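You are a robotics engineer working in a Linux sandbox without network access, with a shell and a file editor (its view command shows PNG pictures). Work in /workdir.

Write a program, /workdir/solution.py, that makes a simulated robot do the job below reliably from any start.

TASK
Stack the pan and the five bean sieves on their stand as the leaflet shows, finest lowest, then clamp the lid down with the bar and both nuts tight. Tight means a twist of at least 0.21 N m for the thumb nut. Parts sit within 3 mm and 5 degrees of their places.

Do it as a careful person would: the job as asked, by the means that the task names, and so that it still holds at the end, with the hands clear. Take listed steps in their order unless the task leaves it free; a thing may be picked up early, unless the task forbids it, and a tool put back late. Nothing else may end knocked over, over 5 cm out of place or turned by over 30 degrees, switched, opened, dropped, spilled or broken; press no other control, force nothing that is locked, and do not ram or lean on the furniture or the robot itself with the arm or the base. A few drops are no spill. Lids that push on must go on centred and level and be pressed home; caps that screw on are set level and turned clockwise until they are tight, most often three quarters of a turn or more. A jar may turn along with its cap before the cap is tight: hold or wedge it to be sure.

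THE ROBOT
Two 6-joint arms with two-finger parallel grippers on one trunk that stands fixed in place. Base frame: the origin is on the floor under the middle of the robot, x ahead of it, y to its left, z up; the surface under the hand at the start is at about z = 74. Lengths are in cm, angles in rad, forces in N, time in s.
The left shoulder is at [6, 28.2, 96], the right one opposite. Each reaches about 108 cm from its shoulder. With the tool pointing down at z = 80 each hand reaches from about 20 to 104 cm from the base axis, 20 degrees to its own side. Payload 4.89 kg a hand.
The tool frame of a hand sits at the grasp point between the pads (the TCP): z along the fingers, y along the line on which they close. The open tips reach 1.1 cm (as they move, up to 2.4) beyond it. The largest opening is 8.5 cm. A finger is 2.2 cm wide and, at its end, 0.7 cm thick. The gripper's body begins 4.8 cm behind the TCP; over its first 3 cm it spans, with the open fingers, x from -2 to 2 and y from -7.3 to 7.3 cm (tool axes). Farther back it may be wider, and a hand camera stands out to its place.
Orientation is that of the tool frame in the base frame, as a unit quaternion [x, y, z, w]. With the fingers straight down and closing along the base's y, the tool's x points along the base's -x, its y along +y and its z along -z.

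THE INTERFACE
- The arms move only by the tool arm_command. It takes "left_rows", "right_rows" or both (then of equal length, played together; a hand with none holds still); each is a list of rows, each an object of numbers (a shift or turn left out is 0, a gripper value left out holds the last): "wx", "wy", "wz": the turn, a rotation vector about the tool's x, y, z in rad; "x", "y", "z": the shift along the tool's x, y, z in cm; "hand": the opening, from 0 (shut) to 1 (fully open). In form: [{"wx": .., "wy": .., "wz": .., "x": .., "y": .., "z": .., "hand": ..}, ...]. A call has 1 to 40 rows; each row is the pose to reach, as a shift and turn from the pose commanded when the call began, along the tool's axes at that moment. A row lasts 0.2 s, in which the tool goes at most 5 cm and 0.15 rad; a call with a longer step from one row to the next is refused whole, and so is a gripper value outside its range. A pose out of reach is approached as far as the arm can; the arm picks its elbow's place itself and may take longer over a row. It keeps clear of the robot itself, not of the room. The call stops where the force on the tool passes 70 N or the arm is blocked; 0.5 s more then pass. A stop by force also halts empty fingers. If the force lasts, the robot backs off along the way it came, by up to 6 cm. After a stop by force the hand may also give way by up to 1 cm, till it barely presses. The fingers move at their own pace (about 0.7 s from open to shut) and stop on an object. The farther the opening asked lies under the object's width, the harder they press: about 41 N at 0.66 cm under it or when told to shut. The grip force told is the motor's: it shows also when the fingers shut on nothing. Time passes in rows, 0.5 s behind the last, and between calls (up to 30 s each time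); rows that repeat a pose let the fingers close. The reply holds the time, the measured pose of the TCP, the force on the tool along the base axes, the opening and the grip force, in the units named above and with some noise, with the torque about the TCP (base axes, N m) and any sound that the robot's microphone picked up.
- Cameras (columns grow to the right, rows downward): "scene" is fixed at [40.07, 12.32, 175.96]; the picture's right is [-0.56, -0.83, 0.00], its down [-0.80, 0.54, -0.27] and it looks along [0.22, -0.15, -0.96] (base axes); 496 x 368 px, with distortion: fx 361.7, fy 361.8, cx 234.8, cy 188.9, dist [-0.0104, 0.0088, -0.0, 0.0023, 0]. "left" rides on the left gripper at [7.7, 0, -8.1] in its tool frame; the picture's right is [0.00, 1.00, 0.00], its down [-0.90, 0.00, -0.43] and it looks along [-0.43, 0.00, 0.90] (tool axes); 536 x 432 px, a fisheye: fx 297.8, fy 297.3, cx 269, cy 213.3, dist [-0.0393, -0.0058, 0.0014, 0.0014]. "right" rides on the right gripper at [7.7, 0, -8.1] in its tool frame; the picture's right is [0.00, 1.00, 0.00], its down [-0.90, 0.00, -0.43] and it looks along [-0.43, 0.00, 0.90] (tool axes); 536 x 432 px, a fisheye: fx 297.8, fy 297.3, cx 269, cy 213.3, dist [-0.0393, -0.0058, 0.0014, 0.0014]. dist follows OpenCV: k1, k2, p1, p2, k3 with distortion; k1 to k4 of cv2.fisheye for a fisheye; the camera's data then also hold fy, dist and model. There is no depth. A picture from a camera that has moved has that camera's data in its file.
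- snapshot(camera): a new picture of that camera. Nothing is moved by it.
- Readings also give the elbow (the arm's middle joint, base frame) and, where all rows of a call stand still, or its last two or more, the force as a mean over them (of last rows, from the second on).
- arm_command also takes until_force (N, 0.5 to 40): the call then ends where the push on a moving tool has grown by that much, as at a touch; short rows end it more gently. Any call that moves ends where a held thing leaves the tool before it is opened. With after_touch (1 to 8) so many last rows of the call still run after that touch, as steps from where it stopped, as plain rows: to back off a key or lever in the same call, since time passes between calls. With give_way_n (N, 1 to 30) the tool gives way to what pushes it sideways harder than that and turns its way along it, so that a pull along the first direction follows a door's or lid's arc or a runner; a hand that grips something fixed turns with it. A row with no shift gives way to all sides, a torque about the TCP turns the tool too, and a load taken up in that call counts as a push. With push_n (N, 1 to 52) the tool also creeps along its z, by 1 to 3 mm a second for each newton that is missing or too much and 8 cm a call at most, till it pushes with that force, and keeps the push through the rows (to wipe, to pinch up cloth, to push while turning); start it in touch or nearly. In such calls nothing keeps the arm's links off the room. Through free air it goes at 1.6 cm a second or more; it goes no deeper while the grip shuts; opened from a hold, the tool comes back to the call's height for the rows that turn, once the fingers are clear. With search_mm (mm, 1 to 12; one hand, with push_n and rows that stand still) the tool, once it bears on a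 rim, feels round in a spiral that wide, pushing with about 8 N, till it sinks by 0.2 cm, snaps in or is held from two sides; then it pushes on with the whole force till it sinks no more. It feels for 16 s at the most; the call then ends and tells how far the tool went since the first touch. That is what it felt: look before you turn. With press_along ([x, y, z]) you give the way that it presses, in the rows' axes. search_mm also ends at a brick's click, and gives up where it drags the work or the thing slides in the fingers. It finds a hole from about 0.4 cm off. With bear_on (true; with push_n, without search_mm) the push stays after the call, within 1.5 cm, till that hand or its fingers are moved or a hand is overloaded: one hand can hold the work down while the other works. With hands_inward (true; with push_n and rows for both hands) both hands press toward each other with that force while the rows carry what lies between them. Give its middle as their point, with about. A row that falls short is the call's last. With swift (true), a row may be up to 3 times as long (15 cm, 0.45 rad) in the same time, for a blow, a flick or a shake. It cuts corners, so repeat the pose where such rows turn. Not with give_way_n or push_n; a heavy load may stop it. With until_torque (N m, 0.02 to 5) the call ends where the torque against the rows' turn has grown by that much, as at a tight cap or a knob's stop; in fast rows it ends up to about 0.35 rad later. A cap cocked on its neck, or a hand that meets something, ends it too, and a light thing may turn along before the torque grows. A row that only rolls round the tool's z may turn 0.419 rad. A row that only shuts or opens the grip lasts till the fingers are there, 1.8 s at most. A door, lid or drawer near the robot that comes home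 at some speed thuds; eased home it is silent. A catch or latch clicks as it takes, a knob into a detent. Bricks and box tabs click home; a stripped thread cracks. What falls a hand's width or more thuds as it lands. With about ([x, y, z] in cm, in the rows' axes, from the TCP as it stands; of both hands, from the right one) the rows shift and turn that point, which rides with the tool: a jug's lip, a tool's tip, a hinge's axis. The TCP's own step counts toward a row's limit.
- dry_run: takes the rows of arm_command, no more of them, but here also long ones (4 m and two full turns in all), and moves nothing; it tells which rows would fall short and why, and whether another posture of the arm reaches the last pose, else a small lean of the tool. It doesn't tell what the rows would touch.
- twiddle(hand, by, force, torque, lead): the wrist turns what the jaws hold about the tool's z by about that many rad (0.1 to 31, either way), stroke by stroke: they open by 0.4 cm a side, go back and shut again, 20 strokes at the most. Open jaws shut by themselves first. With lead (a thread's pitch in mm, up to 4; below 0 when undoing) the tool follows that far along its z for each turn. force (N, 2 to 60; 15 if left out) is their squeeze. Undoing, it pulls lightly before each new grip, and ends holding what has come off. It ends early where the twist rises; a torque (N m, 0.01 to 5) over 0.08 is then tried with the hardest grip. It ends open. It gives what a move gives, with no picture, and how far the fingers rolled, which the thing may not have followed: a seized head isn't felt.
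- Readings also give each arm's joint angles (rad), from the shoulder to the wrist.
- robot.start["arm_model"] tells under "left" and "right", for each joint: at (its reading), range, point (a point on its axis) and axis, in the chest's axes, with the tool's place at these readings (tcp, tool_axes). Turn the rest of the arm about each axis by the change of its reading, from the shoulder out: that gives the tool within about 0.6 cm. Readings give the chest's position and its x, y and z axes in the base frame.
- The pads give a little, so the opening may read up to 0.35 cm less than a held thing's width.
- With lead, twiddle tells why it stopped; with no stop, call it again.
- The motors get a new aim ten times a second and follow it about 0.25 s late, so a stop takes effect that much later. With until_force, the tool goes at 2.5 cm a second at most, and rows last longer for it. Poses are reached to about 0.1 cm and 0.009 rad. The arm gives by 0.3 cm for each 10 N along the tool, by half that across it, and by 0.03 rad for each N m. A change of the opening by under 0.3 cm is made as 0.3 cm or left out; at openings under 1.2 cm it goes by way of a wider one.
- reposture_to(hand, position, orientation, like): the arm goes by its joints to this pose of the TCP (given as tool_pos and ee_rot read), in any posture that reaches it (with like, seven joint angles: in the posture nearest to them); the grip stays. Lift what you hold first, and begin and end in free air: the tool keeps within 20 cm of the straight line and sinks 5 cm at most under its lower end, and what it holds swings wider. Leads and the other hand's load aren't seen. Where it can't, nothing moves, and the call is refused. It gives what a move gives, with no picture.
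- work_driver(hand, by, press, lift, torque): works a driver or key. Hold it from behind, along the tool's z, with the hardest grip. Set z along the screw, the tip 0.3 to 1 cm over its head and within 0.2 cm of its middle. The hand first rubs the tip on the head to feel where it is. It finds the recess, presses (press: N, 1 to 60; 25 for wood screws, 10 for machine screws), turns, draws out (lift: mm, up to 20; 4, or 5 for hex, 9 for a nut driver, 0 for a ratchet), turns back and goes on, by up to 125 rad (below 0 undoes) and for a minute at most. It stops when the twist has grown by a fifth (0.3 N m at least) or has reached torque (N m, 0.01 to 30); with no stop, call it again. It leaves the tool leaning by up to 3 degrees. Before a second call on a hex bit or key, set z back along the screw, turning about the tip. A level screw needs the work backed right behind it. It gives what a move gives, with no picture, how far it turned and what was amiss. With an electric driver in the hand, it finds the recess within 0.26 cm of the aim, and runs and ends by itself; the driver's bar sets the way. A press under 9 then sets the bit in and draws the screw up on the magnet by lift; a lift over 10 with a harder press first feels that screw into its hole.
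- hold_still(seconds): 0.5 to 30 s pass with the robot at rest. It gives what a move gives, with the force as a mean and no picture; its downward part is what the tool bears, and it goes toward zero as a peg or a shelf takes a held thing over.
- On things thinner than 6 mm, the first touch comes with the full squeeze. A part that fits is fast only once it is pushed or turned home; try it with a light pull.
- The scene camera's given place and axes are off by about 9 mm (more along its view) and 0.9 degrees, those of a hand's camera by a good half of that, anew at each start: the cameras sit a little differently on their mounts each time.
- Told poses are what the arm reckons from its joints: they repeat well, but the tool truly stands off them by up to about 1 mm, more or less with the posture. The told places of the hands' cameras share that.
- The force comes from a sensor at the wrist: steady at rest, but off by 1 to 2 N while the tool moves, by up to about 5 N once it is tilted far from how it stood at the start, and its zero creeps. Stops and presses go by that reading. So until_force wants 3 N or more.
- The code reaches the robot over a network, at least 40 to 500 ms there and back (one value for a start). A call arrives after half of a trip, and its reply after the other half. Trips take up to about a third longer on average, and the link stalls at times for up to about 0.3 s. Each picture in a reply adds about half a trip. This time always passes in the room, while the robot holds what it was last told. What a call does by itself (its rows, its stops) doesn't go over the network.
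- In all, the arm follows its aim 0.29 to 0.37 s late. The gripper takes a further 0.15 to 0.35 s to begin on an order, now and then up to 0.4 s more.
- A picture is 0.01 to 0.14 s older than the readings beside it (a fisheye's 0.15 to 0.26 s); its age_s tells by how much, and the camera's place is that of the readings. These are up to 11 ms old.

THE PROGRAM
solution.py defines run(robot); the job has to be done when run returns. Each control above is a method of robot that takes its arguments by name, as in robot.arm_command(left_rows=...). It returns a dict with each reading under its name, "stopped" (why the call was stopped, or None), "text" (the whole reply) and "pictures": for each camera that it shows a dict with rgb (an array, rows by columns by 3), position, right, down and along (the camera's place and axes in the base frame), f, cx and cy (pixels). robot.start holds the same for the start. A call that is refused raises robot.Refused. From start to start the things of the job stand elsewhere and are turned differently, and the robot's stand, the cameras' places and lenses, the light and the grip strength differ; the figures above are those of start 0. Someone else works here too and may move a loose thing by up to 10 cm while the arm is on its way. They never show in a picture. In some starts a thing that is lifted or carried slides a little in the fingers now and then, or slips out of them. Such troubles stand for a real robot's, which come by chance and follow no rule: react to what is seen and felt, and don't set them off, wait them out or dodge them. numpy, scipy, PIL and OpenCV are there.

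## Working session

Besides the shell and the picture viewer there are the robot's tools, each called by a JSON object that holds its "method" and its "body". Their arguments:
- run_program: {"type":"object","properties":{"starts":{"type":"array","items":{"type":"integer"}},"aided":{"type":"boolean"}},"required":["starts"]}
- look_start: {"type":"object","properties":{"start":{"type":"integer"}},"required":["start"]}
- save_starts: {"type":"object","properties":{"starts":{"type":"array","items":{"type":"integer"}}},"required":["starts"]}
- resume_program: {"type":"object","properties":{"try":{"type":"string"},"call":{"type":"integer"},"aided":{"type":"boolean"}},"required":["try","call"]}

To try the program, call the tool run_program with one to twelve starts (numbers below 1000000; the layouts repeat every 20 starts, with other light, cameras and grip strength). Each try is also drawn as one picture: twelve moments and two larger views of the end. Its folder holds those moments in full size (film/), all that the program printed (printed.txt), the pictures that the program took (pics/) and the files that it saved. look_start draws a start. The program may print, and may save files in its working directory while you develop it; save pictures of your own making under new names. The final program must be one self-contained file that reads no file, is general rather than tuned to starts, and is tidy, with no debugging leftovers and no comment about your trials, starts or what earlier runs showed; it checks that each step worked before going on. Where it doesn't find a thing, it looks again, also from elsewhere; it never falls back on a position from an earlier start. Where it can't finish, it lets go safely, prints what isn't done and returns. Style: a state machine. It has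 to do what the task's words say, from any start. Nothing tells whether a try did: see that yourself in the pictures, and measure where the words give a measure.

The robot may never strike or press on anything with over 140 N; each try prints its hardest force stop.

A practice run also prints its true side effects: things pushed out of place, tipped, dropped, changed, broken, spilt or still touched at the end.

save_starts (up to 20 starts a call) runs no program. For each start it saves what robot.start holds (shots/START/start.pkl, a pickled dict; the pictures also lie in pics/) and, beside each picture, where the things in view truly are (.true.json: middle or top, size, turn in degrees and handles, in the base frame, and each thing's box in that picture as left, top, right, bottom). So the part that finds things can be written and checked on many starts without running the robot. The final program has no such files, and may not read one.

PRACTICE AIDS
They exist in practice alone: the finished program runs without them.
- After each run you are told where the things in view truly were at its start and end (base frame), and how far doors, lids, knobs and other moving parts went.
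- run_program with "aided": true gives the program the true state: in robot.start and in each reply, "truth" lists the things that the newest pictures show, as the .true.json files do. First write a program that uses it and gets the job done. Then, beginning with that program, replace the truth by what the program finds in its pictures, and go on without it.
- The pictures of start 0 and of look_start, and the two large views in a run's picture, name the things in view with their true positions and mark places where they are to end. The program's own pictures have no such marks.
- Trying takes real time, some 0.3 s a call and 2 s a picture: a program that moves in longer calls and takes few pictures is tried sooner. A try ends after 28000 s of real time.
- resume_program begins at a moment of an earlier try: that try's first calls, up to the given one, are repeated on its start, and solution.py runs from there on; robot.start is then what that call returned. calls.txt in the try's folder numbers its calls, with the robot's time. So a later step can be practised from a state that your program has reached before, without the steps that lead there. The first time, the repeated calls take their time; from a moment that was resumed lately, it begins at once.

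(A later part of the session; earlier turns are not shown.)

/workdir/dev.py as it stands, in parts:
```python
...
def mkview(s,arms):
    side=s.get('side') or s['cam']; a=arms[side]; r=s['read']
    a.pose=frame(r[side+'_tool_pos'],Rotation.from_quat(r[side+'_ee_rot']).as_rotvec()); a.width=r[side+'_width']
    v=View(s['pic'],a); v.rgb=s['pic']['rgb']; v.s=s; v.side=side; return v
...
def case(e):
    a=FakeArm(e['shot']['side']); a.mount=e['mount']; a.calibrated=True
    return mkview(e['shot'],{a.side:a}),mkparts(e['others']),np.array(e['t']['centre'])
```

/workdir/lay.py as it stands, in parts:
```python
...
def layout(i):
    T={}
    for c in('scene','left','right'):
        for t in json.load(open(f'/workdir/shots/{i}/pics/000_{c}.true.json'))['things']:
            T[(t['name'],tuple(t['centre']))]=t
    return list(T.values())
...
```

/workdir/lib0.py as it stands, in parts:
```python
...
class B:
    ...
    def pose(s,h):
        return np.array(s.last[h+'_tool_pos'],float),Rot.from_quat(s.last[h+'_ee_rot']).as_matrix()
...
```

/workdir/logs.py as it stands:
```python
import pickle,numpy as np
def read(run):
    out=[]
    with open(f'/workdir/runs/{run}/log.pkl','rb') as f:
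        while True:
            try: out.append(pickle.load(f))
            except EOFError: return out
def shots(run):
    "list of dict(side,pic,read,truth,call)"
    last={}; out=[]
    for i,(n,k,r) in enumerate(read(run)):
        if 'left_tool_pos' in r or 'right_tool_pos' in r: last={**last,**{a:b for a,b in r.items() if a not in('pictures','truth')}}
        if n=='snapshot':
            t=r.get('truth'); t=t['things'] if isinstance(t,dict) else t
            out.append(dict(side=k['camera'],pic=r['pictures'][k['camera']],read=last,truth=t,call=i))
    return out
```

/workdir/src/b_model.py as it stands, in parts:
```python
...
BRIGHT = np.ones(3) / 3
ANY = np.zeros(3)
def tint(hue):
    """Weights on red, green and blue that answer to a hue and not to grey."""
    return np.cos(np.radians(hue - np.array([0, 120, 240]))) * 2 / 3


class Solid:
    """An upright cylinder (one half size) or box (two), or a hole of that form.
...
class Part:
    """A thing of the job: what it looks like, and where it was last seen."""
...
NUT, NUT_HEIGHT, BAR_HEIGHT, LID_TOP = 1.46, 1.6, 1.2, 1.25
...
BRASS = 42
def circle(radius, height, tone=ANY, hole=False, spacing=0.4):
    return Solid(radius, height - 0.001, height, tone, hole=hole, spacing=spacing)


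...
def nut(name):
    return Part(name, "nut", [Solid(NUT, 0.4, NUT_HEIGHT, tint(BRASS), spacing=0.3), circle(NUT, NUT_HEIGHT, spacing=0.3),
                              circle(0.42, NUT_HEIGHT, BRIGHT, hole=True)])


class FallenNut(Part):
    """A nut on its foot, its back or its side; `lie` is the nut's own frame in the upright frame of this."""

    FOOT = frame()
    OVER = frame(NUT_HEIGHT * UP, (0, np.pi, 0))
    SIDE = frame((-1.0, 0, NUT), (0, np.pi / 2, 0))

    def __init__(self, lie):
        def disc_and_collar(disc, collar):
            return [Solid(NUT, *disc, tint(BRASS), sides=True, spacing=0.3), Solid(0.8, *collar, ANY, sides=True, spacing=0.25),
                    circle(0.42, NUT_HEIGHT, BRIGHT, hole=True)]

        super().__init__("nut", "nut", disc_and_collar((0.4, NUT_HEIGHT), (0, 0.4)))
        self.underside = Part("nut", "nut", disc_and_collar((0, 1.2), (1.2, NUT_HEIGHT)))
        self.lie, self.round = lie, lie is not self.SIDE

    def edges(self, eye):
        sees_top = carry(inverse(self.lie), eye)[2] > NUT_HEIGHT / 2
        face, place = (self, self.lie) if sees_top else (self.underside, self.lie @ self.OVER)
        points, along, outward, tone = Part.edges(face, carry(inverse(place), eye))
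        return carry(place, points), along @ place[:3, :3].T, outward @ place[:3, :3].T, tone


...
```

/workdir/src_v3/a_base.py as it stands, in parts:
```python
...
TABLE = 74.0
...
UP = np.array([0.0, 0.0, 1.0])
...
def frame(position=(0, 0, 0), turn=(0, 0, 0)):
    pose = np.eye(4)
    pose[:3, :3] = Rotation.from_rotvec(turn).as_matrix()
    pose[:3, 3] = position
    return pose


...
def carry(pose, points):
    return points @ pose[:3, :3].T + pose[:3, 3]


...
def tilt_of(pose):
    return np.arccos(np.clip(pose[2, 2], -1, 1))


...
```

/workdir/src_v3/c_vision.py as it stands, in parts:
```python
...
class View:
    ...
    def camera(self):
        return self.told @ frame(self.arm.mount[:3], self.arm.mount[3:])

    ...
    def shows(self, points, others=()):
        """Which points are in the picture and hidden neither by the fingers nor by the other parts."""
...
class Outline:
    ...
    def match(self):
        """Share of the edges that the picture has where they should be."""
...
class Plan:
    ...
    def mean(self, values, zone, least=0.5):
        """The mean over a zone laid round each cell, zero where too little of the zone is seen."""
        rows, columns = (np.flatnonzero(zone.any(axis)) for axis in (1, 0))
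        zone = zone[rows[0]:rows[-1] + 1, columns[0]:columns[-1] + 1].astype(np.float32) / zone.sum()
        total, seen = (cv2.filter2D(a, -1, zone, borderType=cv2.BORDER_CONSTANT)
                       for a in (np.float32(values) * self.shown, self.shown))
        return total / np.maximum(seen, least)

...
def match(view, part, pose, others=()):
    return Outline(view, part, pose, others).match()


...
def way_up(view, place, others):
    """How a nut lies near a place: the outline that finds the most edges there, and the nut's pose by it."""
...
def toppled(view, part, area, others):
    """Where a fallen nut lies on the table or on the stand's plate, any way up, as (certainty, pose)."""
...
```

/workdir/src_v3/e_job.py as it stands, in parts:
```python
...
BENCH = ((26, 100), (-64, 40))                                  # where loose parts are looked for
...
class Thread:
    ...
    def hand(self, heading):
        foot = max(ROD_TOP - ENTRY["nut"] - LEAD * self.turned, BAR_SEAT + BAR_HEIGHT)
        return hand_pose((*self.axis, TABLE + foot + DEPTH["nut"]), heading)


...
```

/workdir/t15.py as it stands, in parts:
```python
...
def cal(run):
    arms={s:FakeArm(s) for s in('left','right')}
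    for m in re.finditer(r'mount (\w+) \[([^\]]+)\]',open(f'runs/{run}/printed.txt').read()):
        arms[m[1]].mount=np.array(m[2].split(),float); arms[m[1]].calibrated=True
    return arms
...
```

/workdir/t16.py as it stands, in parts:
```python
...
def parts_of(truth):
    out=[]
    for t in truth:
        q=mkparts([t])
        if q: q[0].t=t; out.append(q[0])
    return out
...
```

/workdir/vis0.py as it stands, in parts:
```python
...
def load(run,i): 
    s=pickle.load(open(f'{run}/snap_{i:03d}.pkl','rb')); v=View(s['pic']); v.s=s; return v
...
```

View /workdir/v/a.png

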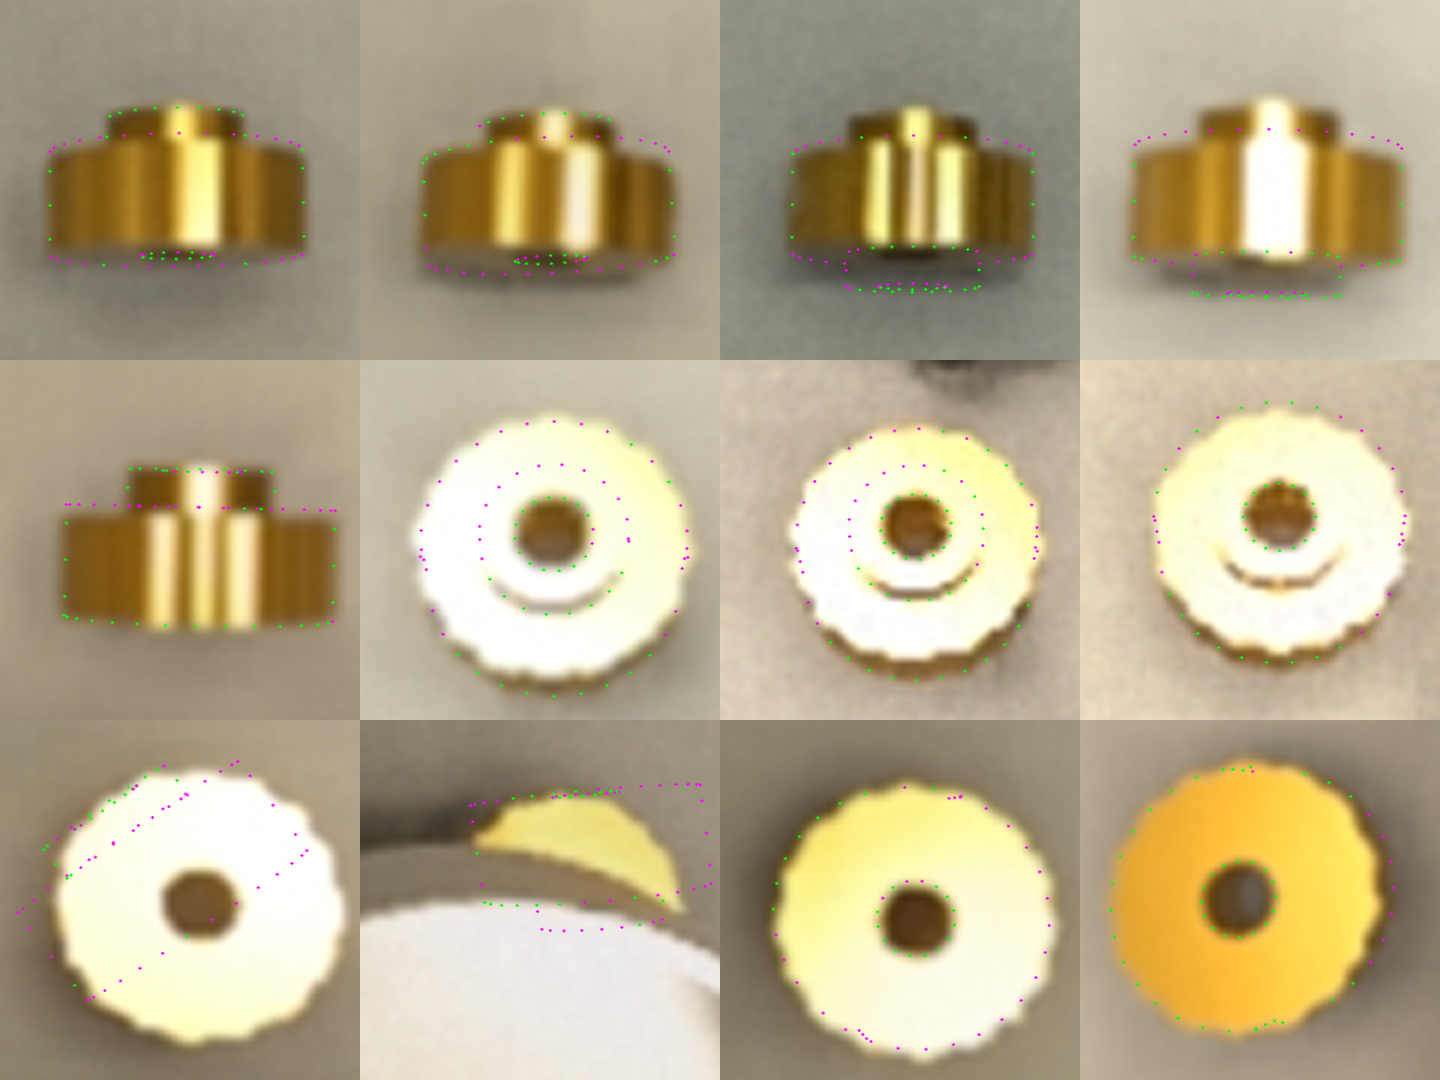

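```bash
cd /workdir && cat > t28.py <<'E'
from dev import *
import dev,io,contextlib,pickle,sys
from multiprocessing import Pool
def variant(split,disc_tone,collar_tone,face,graze,R=NUT):
    class F(Part):
        FOOT,OVER,SIDE=FallenNut0.FOOT,FallenNut0.OVER,FallenNut0.SIDE
        def __init__(self,lie):
            def dc(disc,collar):
                s=[Solid(R,*disc,disc_tone,sides=True,spacing=0.3),Solid(0.8,*collar,collar_tone,sides=True,spacing=0.25),circle(0.42,NUT_HEIGHT,BRIGHT,hole=True)]
                if face: s.append(circle(R,disc[1],face if face is not True else ANY,spacing=0.3) if face is True else circle(R,disc[1],BRIGHT,spacing=0.3))
                return s
            Part.__init__(self,'nut','nut',dc((split,NUT_HEIGHT),(0,split)))
            self.underside=Part('nut','nut',dc((0,NUT_HEIGHT-split),(NUT_HEIGHT-split,NUT_HEIGHT)))
            self.lie,self.round=lie,lie is not self.SIDE
        edges=FallenNut0.edges
    return F
FallenNut0=FallenNut
V={'any':(0.5,ANY,ANY,False,0),'tint':(0.5,tint(BRASS),ANY,False,0),'tintface':(0.5,tint(BRASS),ANY,True,0),'tint2face':(0.5,tint(BRASS),tint(BRASS),True,0)}
def work(a):
  f,name=a; dev.FallenNut=variant(*V[name]); out=[]
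  for e in pickle.load(open(f,'rb')):
    t=e['t']
    if 'nut' not in t['name'] or t['tilt'] not in (0,1,90,180) or (e['d']>30 and e['call']%2) or (t['tilt']<5 and e['call']==60): continue
    v,O,c=case(e); buf=io.StringIO()
    with contextlib.redirect_stdout(buf): line,pose=way_up(v,np.r_[c[0]+.1,c[1]-.1,TABLE+2*(c[2]>76.2)],O)
    tilt=round(np.degrees(tilt_of(pose)))
    out.append((e['run'][4:],e['call'],t['tilt'],round(e['d']),tilt,round(line.match(),2),round(np.linalg.norm(carry(pose,.8*UP)-c),2),round(np.degrees(np.arctan2(pose[1,2],pose[0,2])))))
  return out
if __name__=='__main__':
  R={}
  for name in sys.argv[1:]:
    with Pool(2) as p: R[name]=sum(p.map(work,[(f,name) for f in sorted(glob.glob('cases/*.pkl'))],1),[])
    for near in (1,0):
      for tt in (0,90,180):
        r=[x for x in R[name] if (x[3]<30)==near and abs(x[2]-tt)<5]
        print(name,'near' if near else 'far',tt,'n',len(r),'wrong',sum(abs(x[2]-x[4])>5 for x in r),'match mean %.2f min %.2f'%(np.mean([x[5] for x in r]),min(x[5] for x in r)),'low',sum(x[5]<.56 for x in r),'err>.25',sum(x[6]>.25 for x in r),flush=True)
  pickle.dump(R,open('r28.pkl','wb'))
E
time python3 t28.py any tint tintface tint2face
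```

```text
any near 0 n 75 wrong 0 match mean 0.91 min 0.70 low 0 err>.25 1
any near 90 n 33 wrong 0 match mean 0.91 min 0.76 low 0 err>.25 1
any near 180 n 31 wrong 0 match mean 0.85 min 0.65 low 0 err>.25 0
numpy/_core/fromnumeric.py:3860: RuntimeWarning: Mean of empty slice.
  return _methods._mean(a, axis=axis, dtype=dtype,
numpy/_core/_methods.py:144: RuntimeWarning: invalid value encountered in scalar divide
  ret = ret.dtype.type(ret / rcount)
Traceback (most recent call last):
  File "/workdir/t28.py", line 36, in <module>
    print(name,'near' if near else 'far',tt,'n',len(r),'wrong',sum(abs(x[2]-x[4])>5 for x in r),'match mean %.2f min %.2f'%(np.mean([x[5] for x in r]),min(x[5] for x in r)),'low',sum(x[5]<.56 for x in r),'err>.25',sum(x[6]>.25 for x in r),flush=True)
                                                                                                                                                       ~~~^^^^^^^^^^^^^^^^^
ValueError: min() iterable argument is empty

real	1m34.633s
user	3m7.950s
sys	0m0.171s
```

```bash
cd /workdir && sed -i 's/^        print(name,/        if r: print(name,/' t28.py && time python3 t28.py any tintface && python3 - <<'E'
import pickle
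R=pickle.load(open('/workdir/r28.pkl','rb'))
for a,b in zip(R['any'],R['tintface']):
    if a[6]>.25 or b[6]>.25 or abs(a[2]-a[4])>5 or abs(b[2]-b[4])>5 or (a[2]==90 and abs((a[7]-b[7]+180)%360-180)>15): print(a,b[4:])
E
```

```text
any near 0 n 75 wrong 0 match mean 0.91 min 0.70 low 0 err>.25 1
any near 90 n 33 wrong 0 match mean 0.91 min 0.76 low 0 err>.25 1
any near 180 n 31 wrong 0 match mean 0.85 min 0.65 low 0 err>.25 0
any far 90 n 22 wrong 0 match mean 0.82 min 0.70 low 0 err>.25 3
any far 180 n 8 wrong 2 match mean 0.85 min 0.78 low 0 err>.25 1
tintface near 0 n 75 wrong 0 match mean 0.90 min 0.52 low 1 err>.25 1
tintface near 90 n 33 wrong 0 match mean 0.86 min 0.59 low 0 err>.25 1
tintface near 180 n 31 wrong 0 match mean 0.84 min 0.60 low 0 err>.25 0
tintface far 90 n 22 wrong 0 match mean 0.79 min 0.63 low 0 err>.25 2
tintface far 180 n 8 wrong 0 match mean 0.77 min 0.64 low 0 err>.25 0
('start0', 456, 90, 43, 90, np.float64(0.73), np.float64(0.33), 86) (90, np.float64(0.72), np.float64(0.6), -43)
('start10', 86, 90, 42, 90, np.float64(0.78), np.float64(0.56), 17) (90, np.float64(0.63), np.float64(0.58), 18)
('start10', 452, 90, 44, 90, np.float64(0.82), np.float64(0.56), 18) (90, np.float64(0.77), np.float64(0.07), -160)
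('start52', 24, 90, 19, 90, np.float64(1.0), np.float64(0.33), 147) (90, np.float64(1.0), np.float64(0.33), 148)
('start1012', 327, 0, 21, 0, np.float64(1.0), np.float64(0.27), 0) (0, np.float64(0.94), np.float64(0.27), 0)
('start1012', 344, 180, 43, 0, np.float64(0.88), np.float64(0.07), 0) (180, np.float64(0.86), np.float64(0.07), 0)
('start1024', 330, 180, 47, 90, np.float64(0.9), np.float64(0.66), 93) (180, np.float64(0.74), np.float64(0.08), 0)
real	3m22.607s
user	6m42.266s
sys	0m0.383s
```

```bash
cd /workdir && python3 - <<'E'
import re
p='src/b_model.py'; s=open(p).read()
s=s.replace("""            return [Solid(NUT, *disc, tint(BRASS), sides=True, spacing=0.3), Solid(0.8, *collar, ANY, sides=True, spacing=0.25),
                    circle(0.42, NUT_HEIGHT, BRIGHT, hole=True)]

        super().__init__("nut", "nut", disc_and_collar((0.4, NUT_HEIGHT), (0, 0.4)))
        self.underside = Part("nut", "nut", disc_and_collar((0, 1.2), (1.2, NUT_HEIGHT)))""",
"""            return [Solid(NUT, *disc, ANY, sides=True, spacing=0.3), Solid(0.8, *collar, ANY, sides=True, spacing=0.25),
                    circle(0.42, NUT_HEIGHT, BRIGHT, hole=True)]

        super().__init__("nut", "nut", disc_and_collar((0.5, NUT_HEIGHT), (0, 0.5)))
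        self.underside = Part("nut", "nut", disc_and_collar((0, 1.1), (1.1, NUT_HEIGHT)))""")
s=s.replace("SIDE = frame((-1.0, 0, NUT), (0, np.pi / 2, 0))","SIDE = frame((-1.05, 0, NUT), (0, np.pi / 2, 0))")
open(p,'w').write(s)
E
grep -n "find\b\|find " runs/020_start1027/printed.txt | head -60 | tail -32; cat lay.py | head -20; python3 - <<'E'
import sys; sys.path.insert(0,'/workdir')
import os; os.chdir('/workdir')
import lay
for i in range(20):
    L=lay.layout(i)
    P=[t for t in L if any(k in t['name'] for k in('sieve','pan','clamp','nut'))]
    O=[t for t in L if t not in P]
    print(i,'x %.0f..%.0f y %.0f..%.0f'%(min(t['centre'][0] for t in P),max(t['centre'][0] for t in P),min(t['centre'][1] for t in P),max(t['centre'][1] for t in P)),[(t['name'],[round(c) for c in t['centre']]) for t in O])
E
```

```text
99:      find green 0.66 (49.17 -56.46 74.00 t 0.0 0.0 y 0.0)
118:      find yellow 0.85 (73.83 9.16 74.00 t 0.0 0.0 y 0.0)
137:      find orange 0.89 (72.39 -6.83 74.00 t 0.0 0.0 y 0.0)
154:      find orange 0.78 (74.43 -8.49 74.00 t 0.0 0.0 y 0.0)
158:      find orange 0.89 (74.41 -8.51 74.00 t 0.0 0.0 y 0.0)
177:      find red 0.88 (34.29 -4.56 74.00 t 0.0 0.0 y 0.0)
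196:      find lid 0.87 (72.59 -22.44 74.00 t 0.0 0.0 y 0.0)
213:      find lid 0.69 (71.94 -22.37 74.00 t 0.0 0.0 y 0.0)
217:      find lid 0.69 (71.92 -22.34 74.00 t 0.0 0.0 y 0.0)
236:      find bar 0.85 (48.08 -22.02 74.00 t 0.0 0.0 y 90.0)
242:      find bar 0.94 (42.05 -22.02 74.00 t 0.0 0.0 y 89.8)
254:      find bar 0.95 (42.03 -22.11 74.00 t 0.0 0.0 y 90.7)
256:      find bar 0.94 (41.98 -22.07 74.00 t 0.0 0.0 y 90.6)
277:      find first nut 0.90 (47.66 -6.49 74.00 t 0.0 0.0 y 0.0)
291:      find first nut 0.40 None
294:      find first nut 0.73 (47.61 -6.37 74.00 t 0.0 0.0 y 0.0)
298:      find first nut 0.87 (47.67 -6.31 74.00 t 0.0 0.0 y 0.0)
313:      find first nut 0.40 None
316:      find first nut 0.49 (99.47 -1.37 75.60 t 0.0 0.0 y 180.0)
324:      find first nut 0.50 (93.28 -6.78 75.46 t 57.3 -1.8 y -1.8)
331:      find first nut 0.40 None
334:      find first nut 0.80 (47.74 -6.21 74.00 t 0.0 0.0 y 0.0)
337:      find first nut 0.89 (47.80 -6.18 74.00 t 0.0 0.0 y 0.0)
388:      find first nut 0.40 None
391:      find first nut 0.95 (47.79 -6.20 74.00 t 0.0 0.0 y 0.0)
395:      find first nut 0.87 (47.82 -6.12 74.00 t 0.0 0.0 y 0.0)
416:      find second nut 0.88 (45.54 -36.62 74.00 t 0.0 0.0 y 0.0)
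430:      find second nut 0.40 None
433:      find second nut 0.49 (98.60 -1.28 75.46 t 41.2 -39.8 y -44.0)
440:      find second nut 0.44 (93.33 -6.89 75.46 t 57.3 1.3 y 1.3)
447:      find second nut 0.50 (93.15 -4.73 75.46 t 57.2 -3.1 y -3.1)
454:      find second nut 0.64 (92.98 -5.71 75.46 t 55.6 13.9 y 14.0)
import json,glob,numpy as np
def layout(i):
    T={}
    for c in('scene','left','right'):
        for t in json.load(open(f'/workdir/shots/{i}/pics/000_{c}.true.json'))['things']:
            T[(t['name'],tuple(t['centre']))]=t
    return list(T.values())
if __name__=='__main__':
    for i in range(20):
        s='%2d '%i
        for n in('stand','pan','blue','green','yellow','orange','red','lid','bar','nut'):
            for t in layout(i):
                if n in t['name']:
                    c=np.array(t['centre'][:2]); s+='%s%s L%3.0f R%3.0f|'%(n[:3],'(%d)'%t['yaw'] if n=='stand' else '',np.linalg.norm(c-[6,42]),np.linalg.norm(c-[6,-42]))
        print(s)
0 x 42..86 y -46..21 [('cork stopper', [66, 30, 75]), ('cork stopper', [66, 37, 75]), ('cork stopper', [72, 30, 75]), ('cork stopper', [72, 37, 75]), ('cork stopper', [79, 30, 75])]
1 x 46..86 y -33..19 [('cork stopper', [66, 30, 75]), ('cork stopper', [72, 30, 75]), ('cork stopper', [66, 37, 75]), ('cork stopper', [72, 37, 75]), ('cork stopper', [79, 30, 75])]
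2 x 40..80 y -41..24 [('cork stopper', [60, 35, 75]), ('cork stopper', [67, 35, 75]), ('cork stopper', [60, 42, 75]), ('cork stopper', [67, 42, 75]), ('cork stopper', [74, 35, 75])]
3 x 48..78 y -39..25 [('cork stopper', [67, 35, 75]), ('cork stopper', [74, 35, 75]), ('cork stopper', [60, 35, 75]), ('cork stopper', [67, 42, 75]), ('cork stopper', [74, 42, 75])]
4 x 38..78 y -41..24 [('cork stopper', [60, 35, 75]), ('cork stopper', [67, 35, 75]), ('cork stopper', [60, 42, 75]), ('cork stopper', [67, 42, 75]), ('cork stopper', [74, 35, 75])]
5 x 51..85 y -46..21 [('cork stopper', [66, 30, 75]), ('cork stopper', [72, 30, 75]), ('cork stopper', [66, 37, 75]), ('cork stopper', [72, 37, 75]), ('cork stopper', [79, 30, 75])]
6 x 49..84 y -39..25 [('cork stopper', [66, 35, 75]), ('cork stopper', [72, 35, 75]), ('cork stopper', [66, 42, 75]), ('cork stopper', [72, 42, 75]), ('cork stopper', [79, 35, 75])]
7 x 34..74 y -56..9 [('cork stopper', [56, 20, 75]), ('cork stopper', [62, 20, 75]), ('cork stopper', [69, 20, 75]), ('cork stopper', [56, 27, 75]), ('cork stopper', [62, 27, 75])]
8 x 45..80 y -57..10 [('cork stopper', [60, 20, 75]), ('cork stopper', [67, 20, 75]), ('cork stopper', [60, 27, 75]), ('cork stopper', [67, 27, 75]), ('cork stopper', [74, 20, 75])]
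9 x 46..84 y -38..22 [('cork stopper', [66, 35, 75]), ('cork stopper', [72, 35, 75]), ('cork stopper', [66, 42, 75]), ('cork stopper', [72, 42, 75]), ('cork stopper', [79, 35, 75])]
10 x 42..84 y -43..14 [('cork stopper', [67, 25, 75]), ('cork stopper', [60, 25, 75]), ('cork stopper', [74, 25, 75]), ('cork stopper', [67, 32, 75]), ('cork stopper', [60, 32, 75])]
11 x 37..73 y -58..9 [('cork stopper', [56, 20, 75]), ('cork stopper', [62, 20, 75]), ('cork stopper', [69, 20, 75]), ('cork stopper', [56, 27, 75]), ('cork stopper', [62, 27, 75])]
12 x 39..77 y -44..20 [('cork stopper', [69, 37, 75]), ('cork stopper', [69, 30, 75]), ('cork stopper', [62, 37, 75]), ('cork stopper', [62, 30, 75]), ('black loupe', [76, 41, 76])]
13 x 45..84 y -43..29 [('cork stopper', [60, 35, 75]), ('cork stopper', [67, 35, 75]), ('cork stopper', [60, 42, 75]), ('cork stopper', [67, 42, 75]), ('cork stopper', [74, 35, 75])]
14 x 37..74 y -45..18 [('cork stopper', [56, 30, 75]), ('cork stopper', [62, 30, 75]), ('cork stopper', [69, 30, 75]), ('cork stopper', [56, 37, 75]), ('cork stopper', [62, 37, 75])]
15 x 56..93 y -35..20 [('cork stopper', [70, 35, 75]), ('cork stopper', [70, 42, 75]), ('cork stopper', [77, 35, 75]), ('cork stopper', [77, 42, 75]), ('cork stopper', [84, 35, 75])]
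16 x 49..93 y -53..16 [('cork stopper', [66, 25, 75]), ('cork stopper', [66, 32, 75]), ('cork stopper', [72, 25, 75]), ('cork stopper', [72, 32, 75]), ('cork stopper', [79, 25, 75])]
17 x 33..81 y -40..20 [('cork stopper', [62, 30, 75]), ('cork stopper', [69, 30, 75]), ('cork stopper', [56, 30, 75]), ('cork stopper', [62, 37, 75]), ('cork stopper', [69, 37, 75])]
18 x 36..73 y -41..17 [('cork stopper', [56, 30, 75]), ('cork stopper', [62, 30, 75]), ('cork stopper', [56, 37, 75]), ('cork stopper', [69, 30, 75]), ('cork stopper', [62, 37, 75])]
19 x 44..78 y -44..25 [('cork stopper', [60, 35, 75]), ('cork stopper', [60, 42, 75]), ('cork stopper', [67, 35, 75]), ('cork stopper', [67, 42, 75]), ('cork stopper', [74, 35, 75])]
```

```bash
cd /workdir && cat t16.py | head -30; cat logs.py
```

```text
from t15 import *
import sys,io,contextlib
def parts_of(truth):
    out=[]
    for t in truth:
        q=mkparts([t])
        if q: q[0].t=t; out.append(q[0])
    return out
if __name__=='__main__':
  done={}
  for run in ('016_start0','016_start3','016_start10','016_start4'):
    arms=cal(run)
    for s in shots(run):
        if s['side']=='scene' or s['call']<40: continue
        v=mkview(s,arms); P=parts_of(s['truth'])
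        for p in P:
            t=p.t; c=np.array(t['centre'])
            if (p.kind=='nut')!=(sys.argv[1]=='nut') or p.kind=='stand' or c[2]>81 or v.hand[2,3]<84: continue
            if t['tilt']<5 and not (p.kind=='nut' and c[2]>75): continue
            O=[q for q in P if q is not p and q.t['tilt']<5 and q.t['centre'][2]<90]
            if not v.shows(c[None]+UP,O)[0]: continue
            key=(run,p.name,t['tilt'],round(c[0])); done[key]=done.get(key,0)+1
            if done[key]>5: continue
            t0=time.time(); buf=io.StringIO(); area=((c[0]-12,c[0]+12),(c[1]-12,c[1]+12))
            with contextlib.redirect_stdout(buf): f=(toppled if p.kind=='nut' else propped)(v,p,area,O)
            lv=sightings(v,p,area,O)
            txt='%s c%d %s tilt %d d%.0f level %s '%(run[9:],s['call'],p.name,t['tilt'],np.linalg.norm(c-v.camera[:3,3]),['%.2f'%e[0] for e in lv])
            for ce,pose in f: txt+=' | %.2f err %s tilt %.0f'%(ce,(carry(pose,UP*{'ring':1.8,'nut':.8,'bar':.6,'lid':1.65}[p.kind])-c).round(1),np.degrees(tilt_of(pose)))
            print(txt,'%.1fs'%(time.time()-t0))
            if not f or p.kind=='nut': print(buf.getvalue().split('\n')[0])
import pickle,numpy as np
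def read(run):
    out=[]
    with open(f'/workdir/runs/{run}/log.pkl','rb') as f:
        while True:
            try: out.append(pickle.load(f))
            except EOFError: return out
def shots(run):
    "list of dict(side,pic,read,truth,call)"
    last={}; out=[]
    for i,(n,k,r) in enumerate(read(run)):
        if 'left_tool_pos' in r or 'right_tool_pos' in r: last={**last,**{a:b for a,b in r.items() if a not in('pictures','truth')}}
        if n=='snapshot':
            t=r.get('truth'); t=t['things'] if isinstance(t,dict) else t
            out.append(dict(side=k['camera'],pic=r['pictures'][k['camera']],read=last,truth=t,call=i))
    return out
```

```bash
cd /workdir && cat > t29.py <<'E'
# true and false sightings of fallen nuts in high views
from t16 import *
import gc
def work(run):
    arms=cal(run); out=[]; seen=[]
    for s in shots(run):
        if s['side']=='scene' or not s['truth'] or s['call']<25: continue
        v=mkview(s,arms)
        if v.hand[2,3]<107 or v.arm.width<8: continue
        if any(np.abs(v.hand-h).max()<1 for h in seen): continue
        seen.append(v.hand); P=parts_of(s['truth'])
        O=[q for q in P if q.t['tilt']<5 and (q.kind!='nut' or q.t['centre'][2]>80)]
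        with contextlib.redirect_stdout(io.StringIO()): f=toppled(v,nut('n'),BENCH,O)
        for ce,pose in f:
            c=carry(pose,.8*UP); t=min(s['truth'],key=lambda t:np.linalg.norm(np.array(t['centre'])-c))
            out.append('%s c%d %.2f at %s t%.0f nearest %s %.1f'%(run[4:],s['call'],ce,c.round(0),np.degrees(tilt_of(pose)),t['name'],np.linalg.norm(np.array(t['centre'])-c)))
        for q in P:
            if q.kind=='nut' and q not in O and v.shows(np.array([q.t['centre']])+.8*UP,O)[0] and not any(np.linalg.norm(carry(p,.8*UP)-q.t['centre'])<1.5 for _,p in f): out.append('%s c%d MISSED %s t%d d%.0f'%(run[4:],s['call'],q.t['centre'],q.t['tilt'],np.linalg.norm(q.t['centre']-v.camera[:3,3])))
    return out
for run in sys.argv[1:]:
    print('\n'.join(work(run)),flush=True); gc.collect()
E
(python3 t29.py 020_start1023 020_start1024 020_start1026 020_start1027 019_start1001 019_start1012 > o29a.txt 2>&1 &  python3 t29.py 020_start1029 020_start1034 020_start1039 019_start1005 019_start1014 019_start1019 > o29b.txt 2>&1; wait); cat o29a.txt o29b.txt | grep -v "thumb nut 0\.[0-9]$"; echo; cat o29a.txt o29b.txt | grep "thumb nut 0\.[0-9]$" | awk '{print $3}' | sort | tr '\n' ' '
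```

```text
start1023 c554 0.40 at [ 54. -57.  75.] t90 nearest thumb nut 1.4
start1024 c36 MISSED [53.9, -31.0, 74.8] t0 d46
start1024 c345 MISSED [42.5, -9.9, 75.5] t90 d41
start1024 c354 MISSED [42.5, -9.9, 75.5] t90 d47
start1024 c383 0.38 at [ 88. -27.  75.] t90 nearest thumb nut 34.6
start1024 c386 0.44 at [ 54. -30.  75.] t90 nearest thumb nut 1.4
start1027 c30 MISSED [47.6, -6.6, 74.8] t0 d48
start1027 c30 MISSED [45.5, -36.6, 74.8] t0 d49
start1027 c36 0.46 at [ 87. -35.  75.] t90 nearest sieve lid 18.7
start1027 c36 MISSED [45.5, -36.6, 74.8] t0 d43
start1027 c335 0.47 at [99. -2. 75.] t90 nearest sieve leaflet 23.5
start1027 c335 MISSED [47.6, -6.3, 74.8] t0 d45
start1027 c367 0.55 at [94. -7. 75.] t90 nearest sieve leaflet 18.4
start1027 c367 0.48 at [ 99. -14.  75.] t90 nearest sieve leaflet 16.2
start1027 c372 0.60 at [94. -5. 75.] t90 nearest sieve leaflet 20.0
start1027 c452 MISSED [47.7, -6.2, 74.8] t0 d43
start1027 c496 MISSED [42.2, -15.8, 74.8] t0 d45
start1027 c514 0.52 at [94. -6. 75.] t90 nearest sieve leaflet 19.2
start1027 c519 0.60 at [94. -5. 75.] t90 nearest sieve leaflet 19.6
start1027 c519 0.42 at [ 81. -38.  75.] t90 nearest sieve leaflet 23.1
start1001 c342 MISSED [51.1, -25.5, 75.5] t90 d42
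start1012 c30 MISSED [54.6, -8.4, 74.8] t0 d54
start1012 c301 0.46 at [ 96. -29.  75.] t90 nearest thumb nut 32.3
start1012 c344 MISSED [53.5, -5.1, 74.8] t180 d43
start1029 c412 0.37 at [92. -2. 75.] t180 nearest silver catch pan 23.3
start1029 c481 0.48 at [ 97. -20.  75.] t90 nearest silver catch pan 31.2
start1034 c161 MISSED [58.6, 1.5, 74.8] t0 d42
start1039 c57 MISSED [44.5, -17.5, 74.8] t0 d44
start1005 c490 0.43 at [ 94. -30.  75.] t90 nearest sieve leaflet 24.3
start1014 c57 MISSED [52.6, -31.5, 74.8] t0 d42
start1019 c172 0.44 at [ 89. -27.  75.] t90 nearest sieve lid 20.4

0.55 0.58 0.59 0.59 0.59 0.60 0.61 0.61 0.61 0.61 0.61 0.61 0.61 0.61 0.62 0.62 0.62 0.62 0.63 0.63 0.63 0.64 0.64 0.64 0.64 0.64 0.64 0.64 0.66 0.66 0.66 0.66 0.66 0.66 0.67 0.67 0.67 0.67 0.67 0.67 0.67 0.67 0.67 0.68 0.68 0.68 0.69 0.69 0.69 0.69 0.69 0.69 0.69 0.70 0.70 0.70 0.70 0.70 0.70 0.70 0.70 0.70 0.70 0.70 0.72 0.72 0.72 0.72 0.72 0.72 0.72 0.72 0.72 0.72 0.72 0.72 0.72 0.74 0.74 0.74 0.74 0.74 0.74 0.74 0.74 0.75 0.75 0.75 0.75 0.75 0.75 0.75 0.75 0.75 0.75 0.75 0.75 0.75 0.77 0.77 0.77 0.77 0.77 0.77 0.77 0.77 0.77 0.77 0.77 0.77 0.77 0.78 0.78 0.78 0.78 0.78 0.78 0.78 0.78 0.78 0.78 0.78 0.78 0.78 0.78 0.78 0.78 0.78 0.78 0.78 0.80 0.80 0.80 0.80 0.80 0.80 0.80 0.80 0.80 0.80 0.80 0.80 0.80 0.80 0.80 0.80 0.80 0.80 0.80 0.80 0.80 0.80 0.80 0.80 0.80 0.80 0.80 0.80 0.80 0.80 0.80 0.80 0.80 0.80 0.80 0.80 0.80 0.80 0.80 0.80 0.80 0.80 0.80 0.80 0.80 0.80 0.80 0.80 0.80 0.80 0.80 0.80 0.80 0.80 0.80 0.80 0.80 0.80 0.80 0.80 0.80 0.80 0.80 0.80 0.80 0.80 0.80 0.80 0.80 0.80 0.80 0.80 0.80 0.80 0.80 0.80 0.80 0.80 0.80 0.80 0.80 0.80 0.80 0.80 0.80 0.80 0.80 0.80 0.80 0.80 0.80 0.80 0.80 0.80 0.80 0.80 0.80 0.80 0.80 0.80 0.80 0.80 0.80 0.80 0.80 
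```

```bash
cd /workdir && cat > t30.py <<'E'
from dev import *
import dev,io,contextlib,pickle,sys
from multiprocessing import Pool
def work(f):
  out=[]
  for e in pickle.load(open(f,'rb')):
    t=e['t']
    if 'nut' not in t['name'] or e['d']>30 or (t['tilt']<5 and e['call']<200): continue
    v,O,c=case(e)
    with contextlib.redirect_stdout(io.StringIO()): F=toppled(v,nut('n'),((c[0]-12,c[0]+12),(c[1]-12,c[1]+12)),O)
    good=[ce for ce,p in F if np.linalg.norm(carry(p,.8*UP)-c)<.6]
    out.append((round(max(good,default=0),2),e['run'][4:],e['call'],t['tilt'],round(e['d']),round(v.arm.width,1),[round(ce,2) for ce,p in F if np.linalg.norm(carry(p,.8*UP)-c)>=.6]))
  return out
if __name__=='__main__':
    with Pool(2) as p: R=sorted(sum(p.map(work,sorted(glob.glob('cases/*.pkl')),1),[]))
    print(len(R)); [print(r) for r in R if r[0]<.6 or r[-1]]
E
time python3 t30.py
```

```text
115
(0, 'start10', 248, 90, 26, 4.3, [])
(0, 'start3', 207, 180, 28, 4.4, [])
(np.float64(0.42), 'start10', 283, 0, 18, 2.0, [])
(np.float64(0.51), 'start10', 395, 90, 22, 2.1, [])
(np.float64(0.51), 'start1019', 324, 180, 20, 4.2, [])
(np.float64(0.53), 'start0', 63, 26, 19, 4.2, [])
(np.float64(0.55), 'start1019', 278, 0, 18, 4.3, [])
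(np.float64(0.57), 'start1014', 342, 180, 22, 4.2, [])
(np.float64(0.58), 'start1029', 504, 180, 22, 4.2, [])
(np.float64(0.58), 'start1039', 434, 90, 22, 4.3, [])
(np.float64(0.59), 'start1024', 465, 90, 21, 4.2, [])
(np.float64(0.73), 'start52', 51, 180, 19, 4.2, [np.float64(0.46)])
(np.float64(0.74), 'start52', 29, 90, 19, 4.2, [np.float64(0.41)])
(np.float64(0.76), 'start1005', 438, 90, 17, 4.2, [np.float64(0.41)])
(np.float64(0.78), 'start1024', 333, 0, 17, 4.2, [np.float64(0.68)])
real	2m13.854s
user	4m24.561s
sys	0m0.237s
```

```bash
cd /workdir && grep -h "find first nut\|find second nut" runs/01[5-7]_*/printed.txt | grep -v None | awk '{print $4}' | sort | head -20 | tr '\n' ' '; echo; grep -h -B12 "does not stay" runs/020_start1023/printed.txt | head -90
```

```text
0.42 0.43 0.48 0.50 0.51 0.52 0.52 0.53 0.53 0.53 0.53 0.55 0.55 0.55 0.55 0.55 0.56 0.57 0.57 0.58 
        propped 0.71 (75.80 9.06 76.04 t 1.6 3.0 y -0.1) 0.69 0.42
        propped 0.44 (82.37 14.22 76.87 t 11.5 0.1 y -0.0) 0.51 0.14
      find yellow 0.40 None
        propped 1.26 (74.06 10.09 76.16 t -21.7 16.9 y 4.4) 1.00 0.98
        propped 0.26 (92.05 -22.14 76.42 t -1.1 22.4 y 0.4) 0.50 0.17
      find yellow 0.93 (74.06 10.09 76.16 t -21.7 16.9 y 4.4)
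        propped 0.68 (75.91 8.96 76.01 t 2.2 3.0 y -0.1) 0.68 0.40
        propped 0.37 (82.34 15.11 77.02 t 23.4 -22.9 y 5.7) 0.50 0.12
      find yellow 0.40 None
        propped 1.26 (74.06 10.09 76.16 t -21.8 16.7 y 4.4) 1.00 0.98
        propped 0.24 (60.56 -23.49 75.27 t -0.1 -11.5 y -0.0) 0.90 0.11
      find yellow 0.93 (74.06 10.09 76.16 t -21.8 16.7 y 4.4)
yellow: it does not stay where it is seen
--
        propped 0.71 (78.79 6.60 74.08 t -0.6 -0.8 y -0.0) 0.46 0.58
        propped 0.43 (78.60 14.92 78.67 t 23.0 -22.5 y 5.5) 0.65 0.15
      find yellow 0.40 None
        propped 1.26 (74.05 10.11 76.13 t -21.6 16.8 y 4.4) 1.00 0.98
        propped 0.24 (91.51 -20.10 79.74 t -23.3 22.3 y 5.6) 0.45 0.17
      find yellow 0.93 (74.05 10.11 76.13 t -21.6 16.8 y 4.4)
        propped 0.70 (78.75 6.66 74.12 t -0.7 -0.9 y -0.0) 0.51 0.55
        propped 0.42 (78.18 15.03 78.99 t 22.6 -22.3 y 5.3) 0.65 0.16
      find yellow 0.40 None
        propped 1.26 (74.06 10.11 76.17 t -21.7 16.7 y 4.4) 1.00 0.99
        propped 0.26 (91.43 -19.97 79.78 t -23.3 22.6 y 5.7) 0.45 0.18
      find yellow 0.94 (74.06 10.11 76.17 t -21.7 16.7 y 4.4)
yellow: it does not stay where it is seen
--
        propped 0.70 (78.83 6.61 74.10 t -0.3 -0.9 y -0.0) 0.45 0.60
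        propped 0.41 (78.86 14.70 78.44 t 22.4 -21.9 y 5.2) 0.64 0.19
      find yellow 0.40 None
        propped 1.26 (74.04 10.10 76.15 t -21.7 16.6 y 4.4) 1.00 0.99
        propped 0.23 (60.42 -23.52 75.29 t -0.6 -11.0 y -0.1) 0.92 0.13
      find yellow 0.94 (74.04 10.10 76.15 t -21.7 16.6 y 4.4)
        propped 0.72 (78.77 6.60 74.10 t -0.6 -1.0 y -0.0) 0.46 0.59
        propped 0.43 (82.22 11.96 76.47 t 22.2 -0.5 y 0.0) 0.70 0.12
      find yellow 0.40 None
        propped 1.26 (74.06 10.12 76.14 t -21.7 16.7 y 4.4) 1.00 0.99
        propped 0.25 (91.42 -19.96 79.77 t -23.3 22.6 y 5.7) 0.45 0.18
      find yellow 0.94 (74.06 10.12 76.14 t -21.7 16.7 y 4.4)
yellow: it does not stay where it is seen
--
        propped 0.67 (78.82 6.58 74.08 t -0.7 -0.9 y -0.0) 0.42 0.61
        propped 0.35 (78.72 14.76 78.58 t 22.3 -22.4 y 5.1) 0.65 0.16
      find yellow 0.40 None
        propped 1.26 (74.03 10.07 76.41 t -22.5 17.6 y 5.1) 1.00 0.97
        propped 0.26 (93.08 -20.97 77.30 t -32.0 -0.4 y 0.0) 0.53 0.16
      find yellow 0.92 (74.03 10.07 76.41 t -22.5 17.6 y 5.1)
        propped 0.73 (78.83 6.58 74.08 t -1.1 -1.2 y -0.0) 0.42 0.61
        propped 0.46 (80.33 12.62 77.81 t 22.4 -0.5 y 0.0) 0.70 0.08
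      find yellow 0.40 None
        propped 1.26 (74.03 10.09 76.20 t -21.8 16.9 y 4.4) 1.00 0.98
        propped 0.25 (91.40 -19.97 79.77 t -23.3 22.5 y 5.7) 0.44 0.17
      find yellow 0.93 (74.03 10.09 76.20 t -21.8 16.9 y 4.4)
yellow: it does not stay where it is seen
--
        propped 0.70 (75.89 9.00 76.03 t 2.4 3.1 y -0.1) 0.68 0.43
        propped 0.41 (77.35 12.83 79.64 t 22.7 23.2 y -5.4) 0.43 0.17
      find yellow 0.40 None
        propped 1.26 (74.06 10.12 76.15 t -21.8 16.5 y 4.4) 1.00 0.98
        propped 0.25 (92.04 -22.13 76.42 t -1.1 22.5 y 0.4) 0.49 0.17
      find yellow 0.93 (74.06 10.12 76.15 t -21.8 16.5 y 4.4)
        propped 0.72 (78.79 6.60 74.09 t -0.4 -0.9 y -0.0) 0.45 0.57
        propped 0.43 (81.94 13.00 76.47 t 22.4 -0.1 y -0.0) 0.62 0.15
      find yellow 0.40 None
        propped 1.26 (74.08 10.12 76.13 t -22.0 16.5 y 4.5) 1.00 0.99
        propped 0.25 (91.43 -19.93 79.77 t -23.2 22.5 y 5.6) 0.45 0.17
      find yellow 0.94 (74.08 10.12 76.13 t -22.0 16.5 y 4.5)
yellow: it does not stay where it is seen
```

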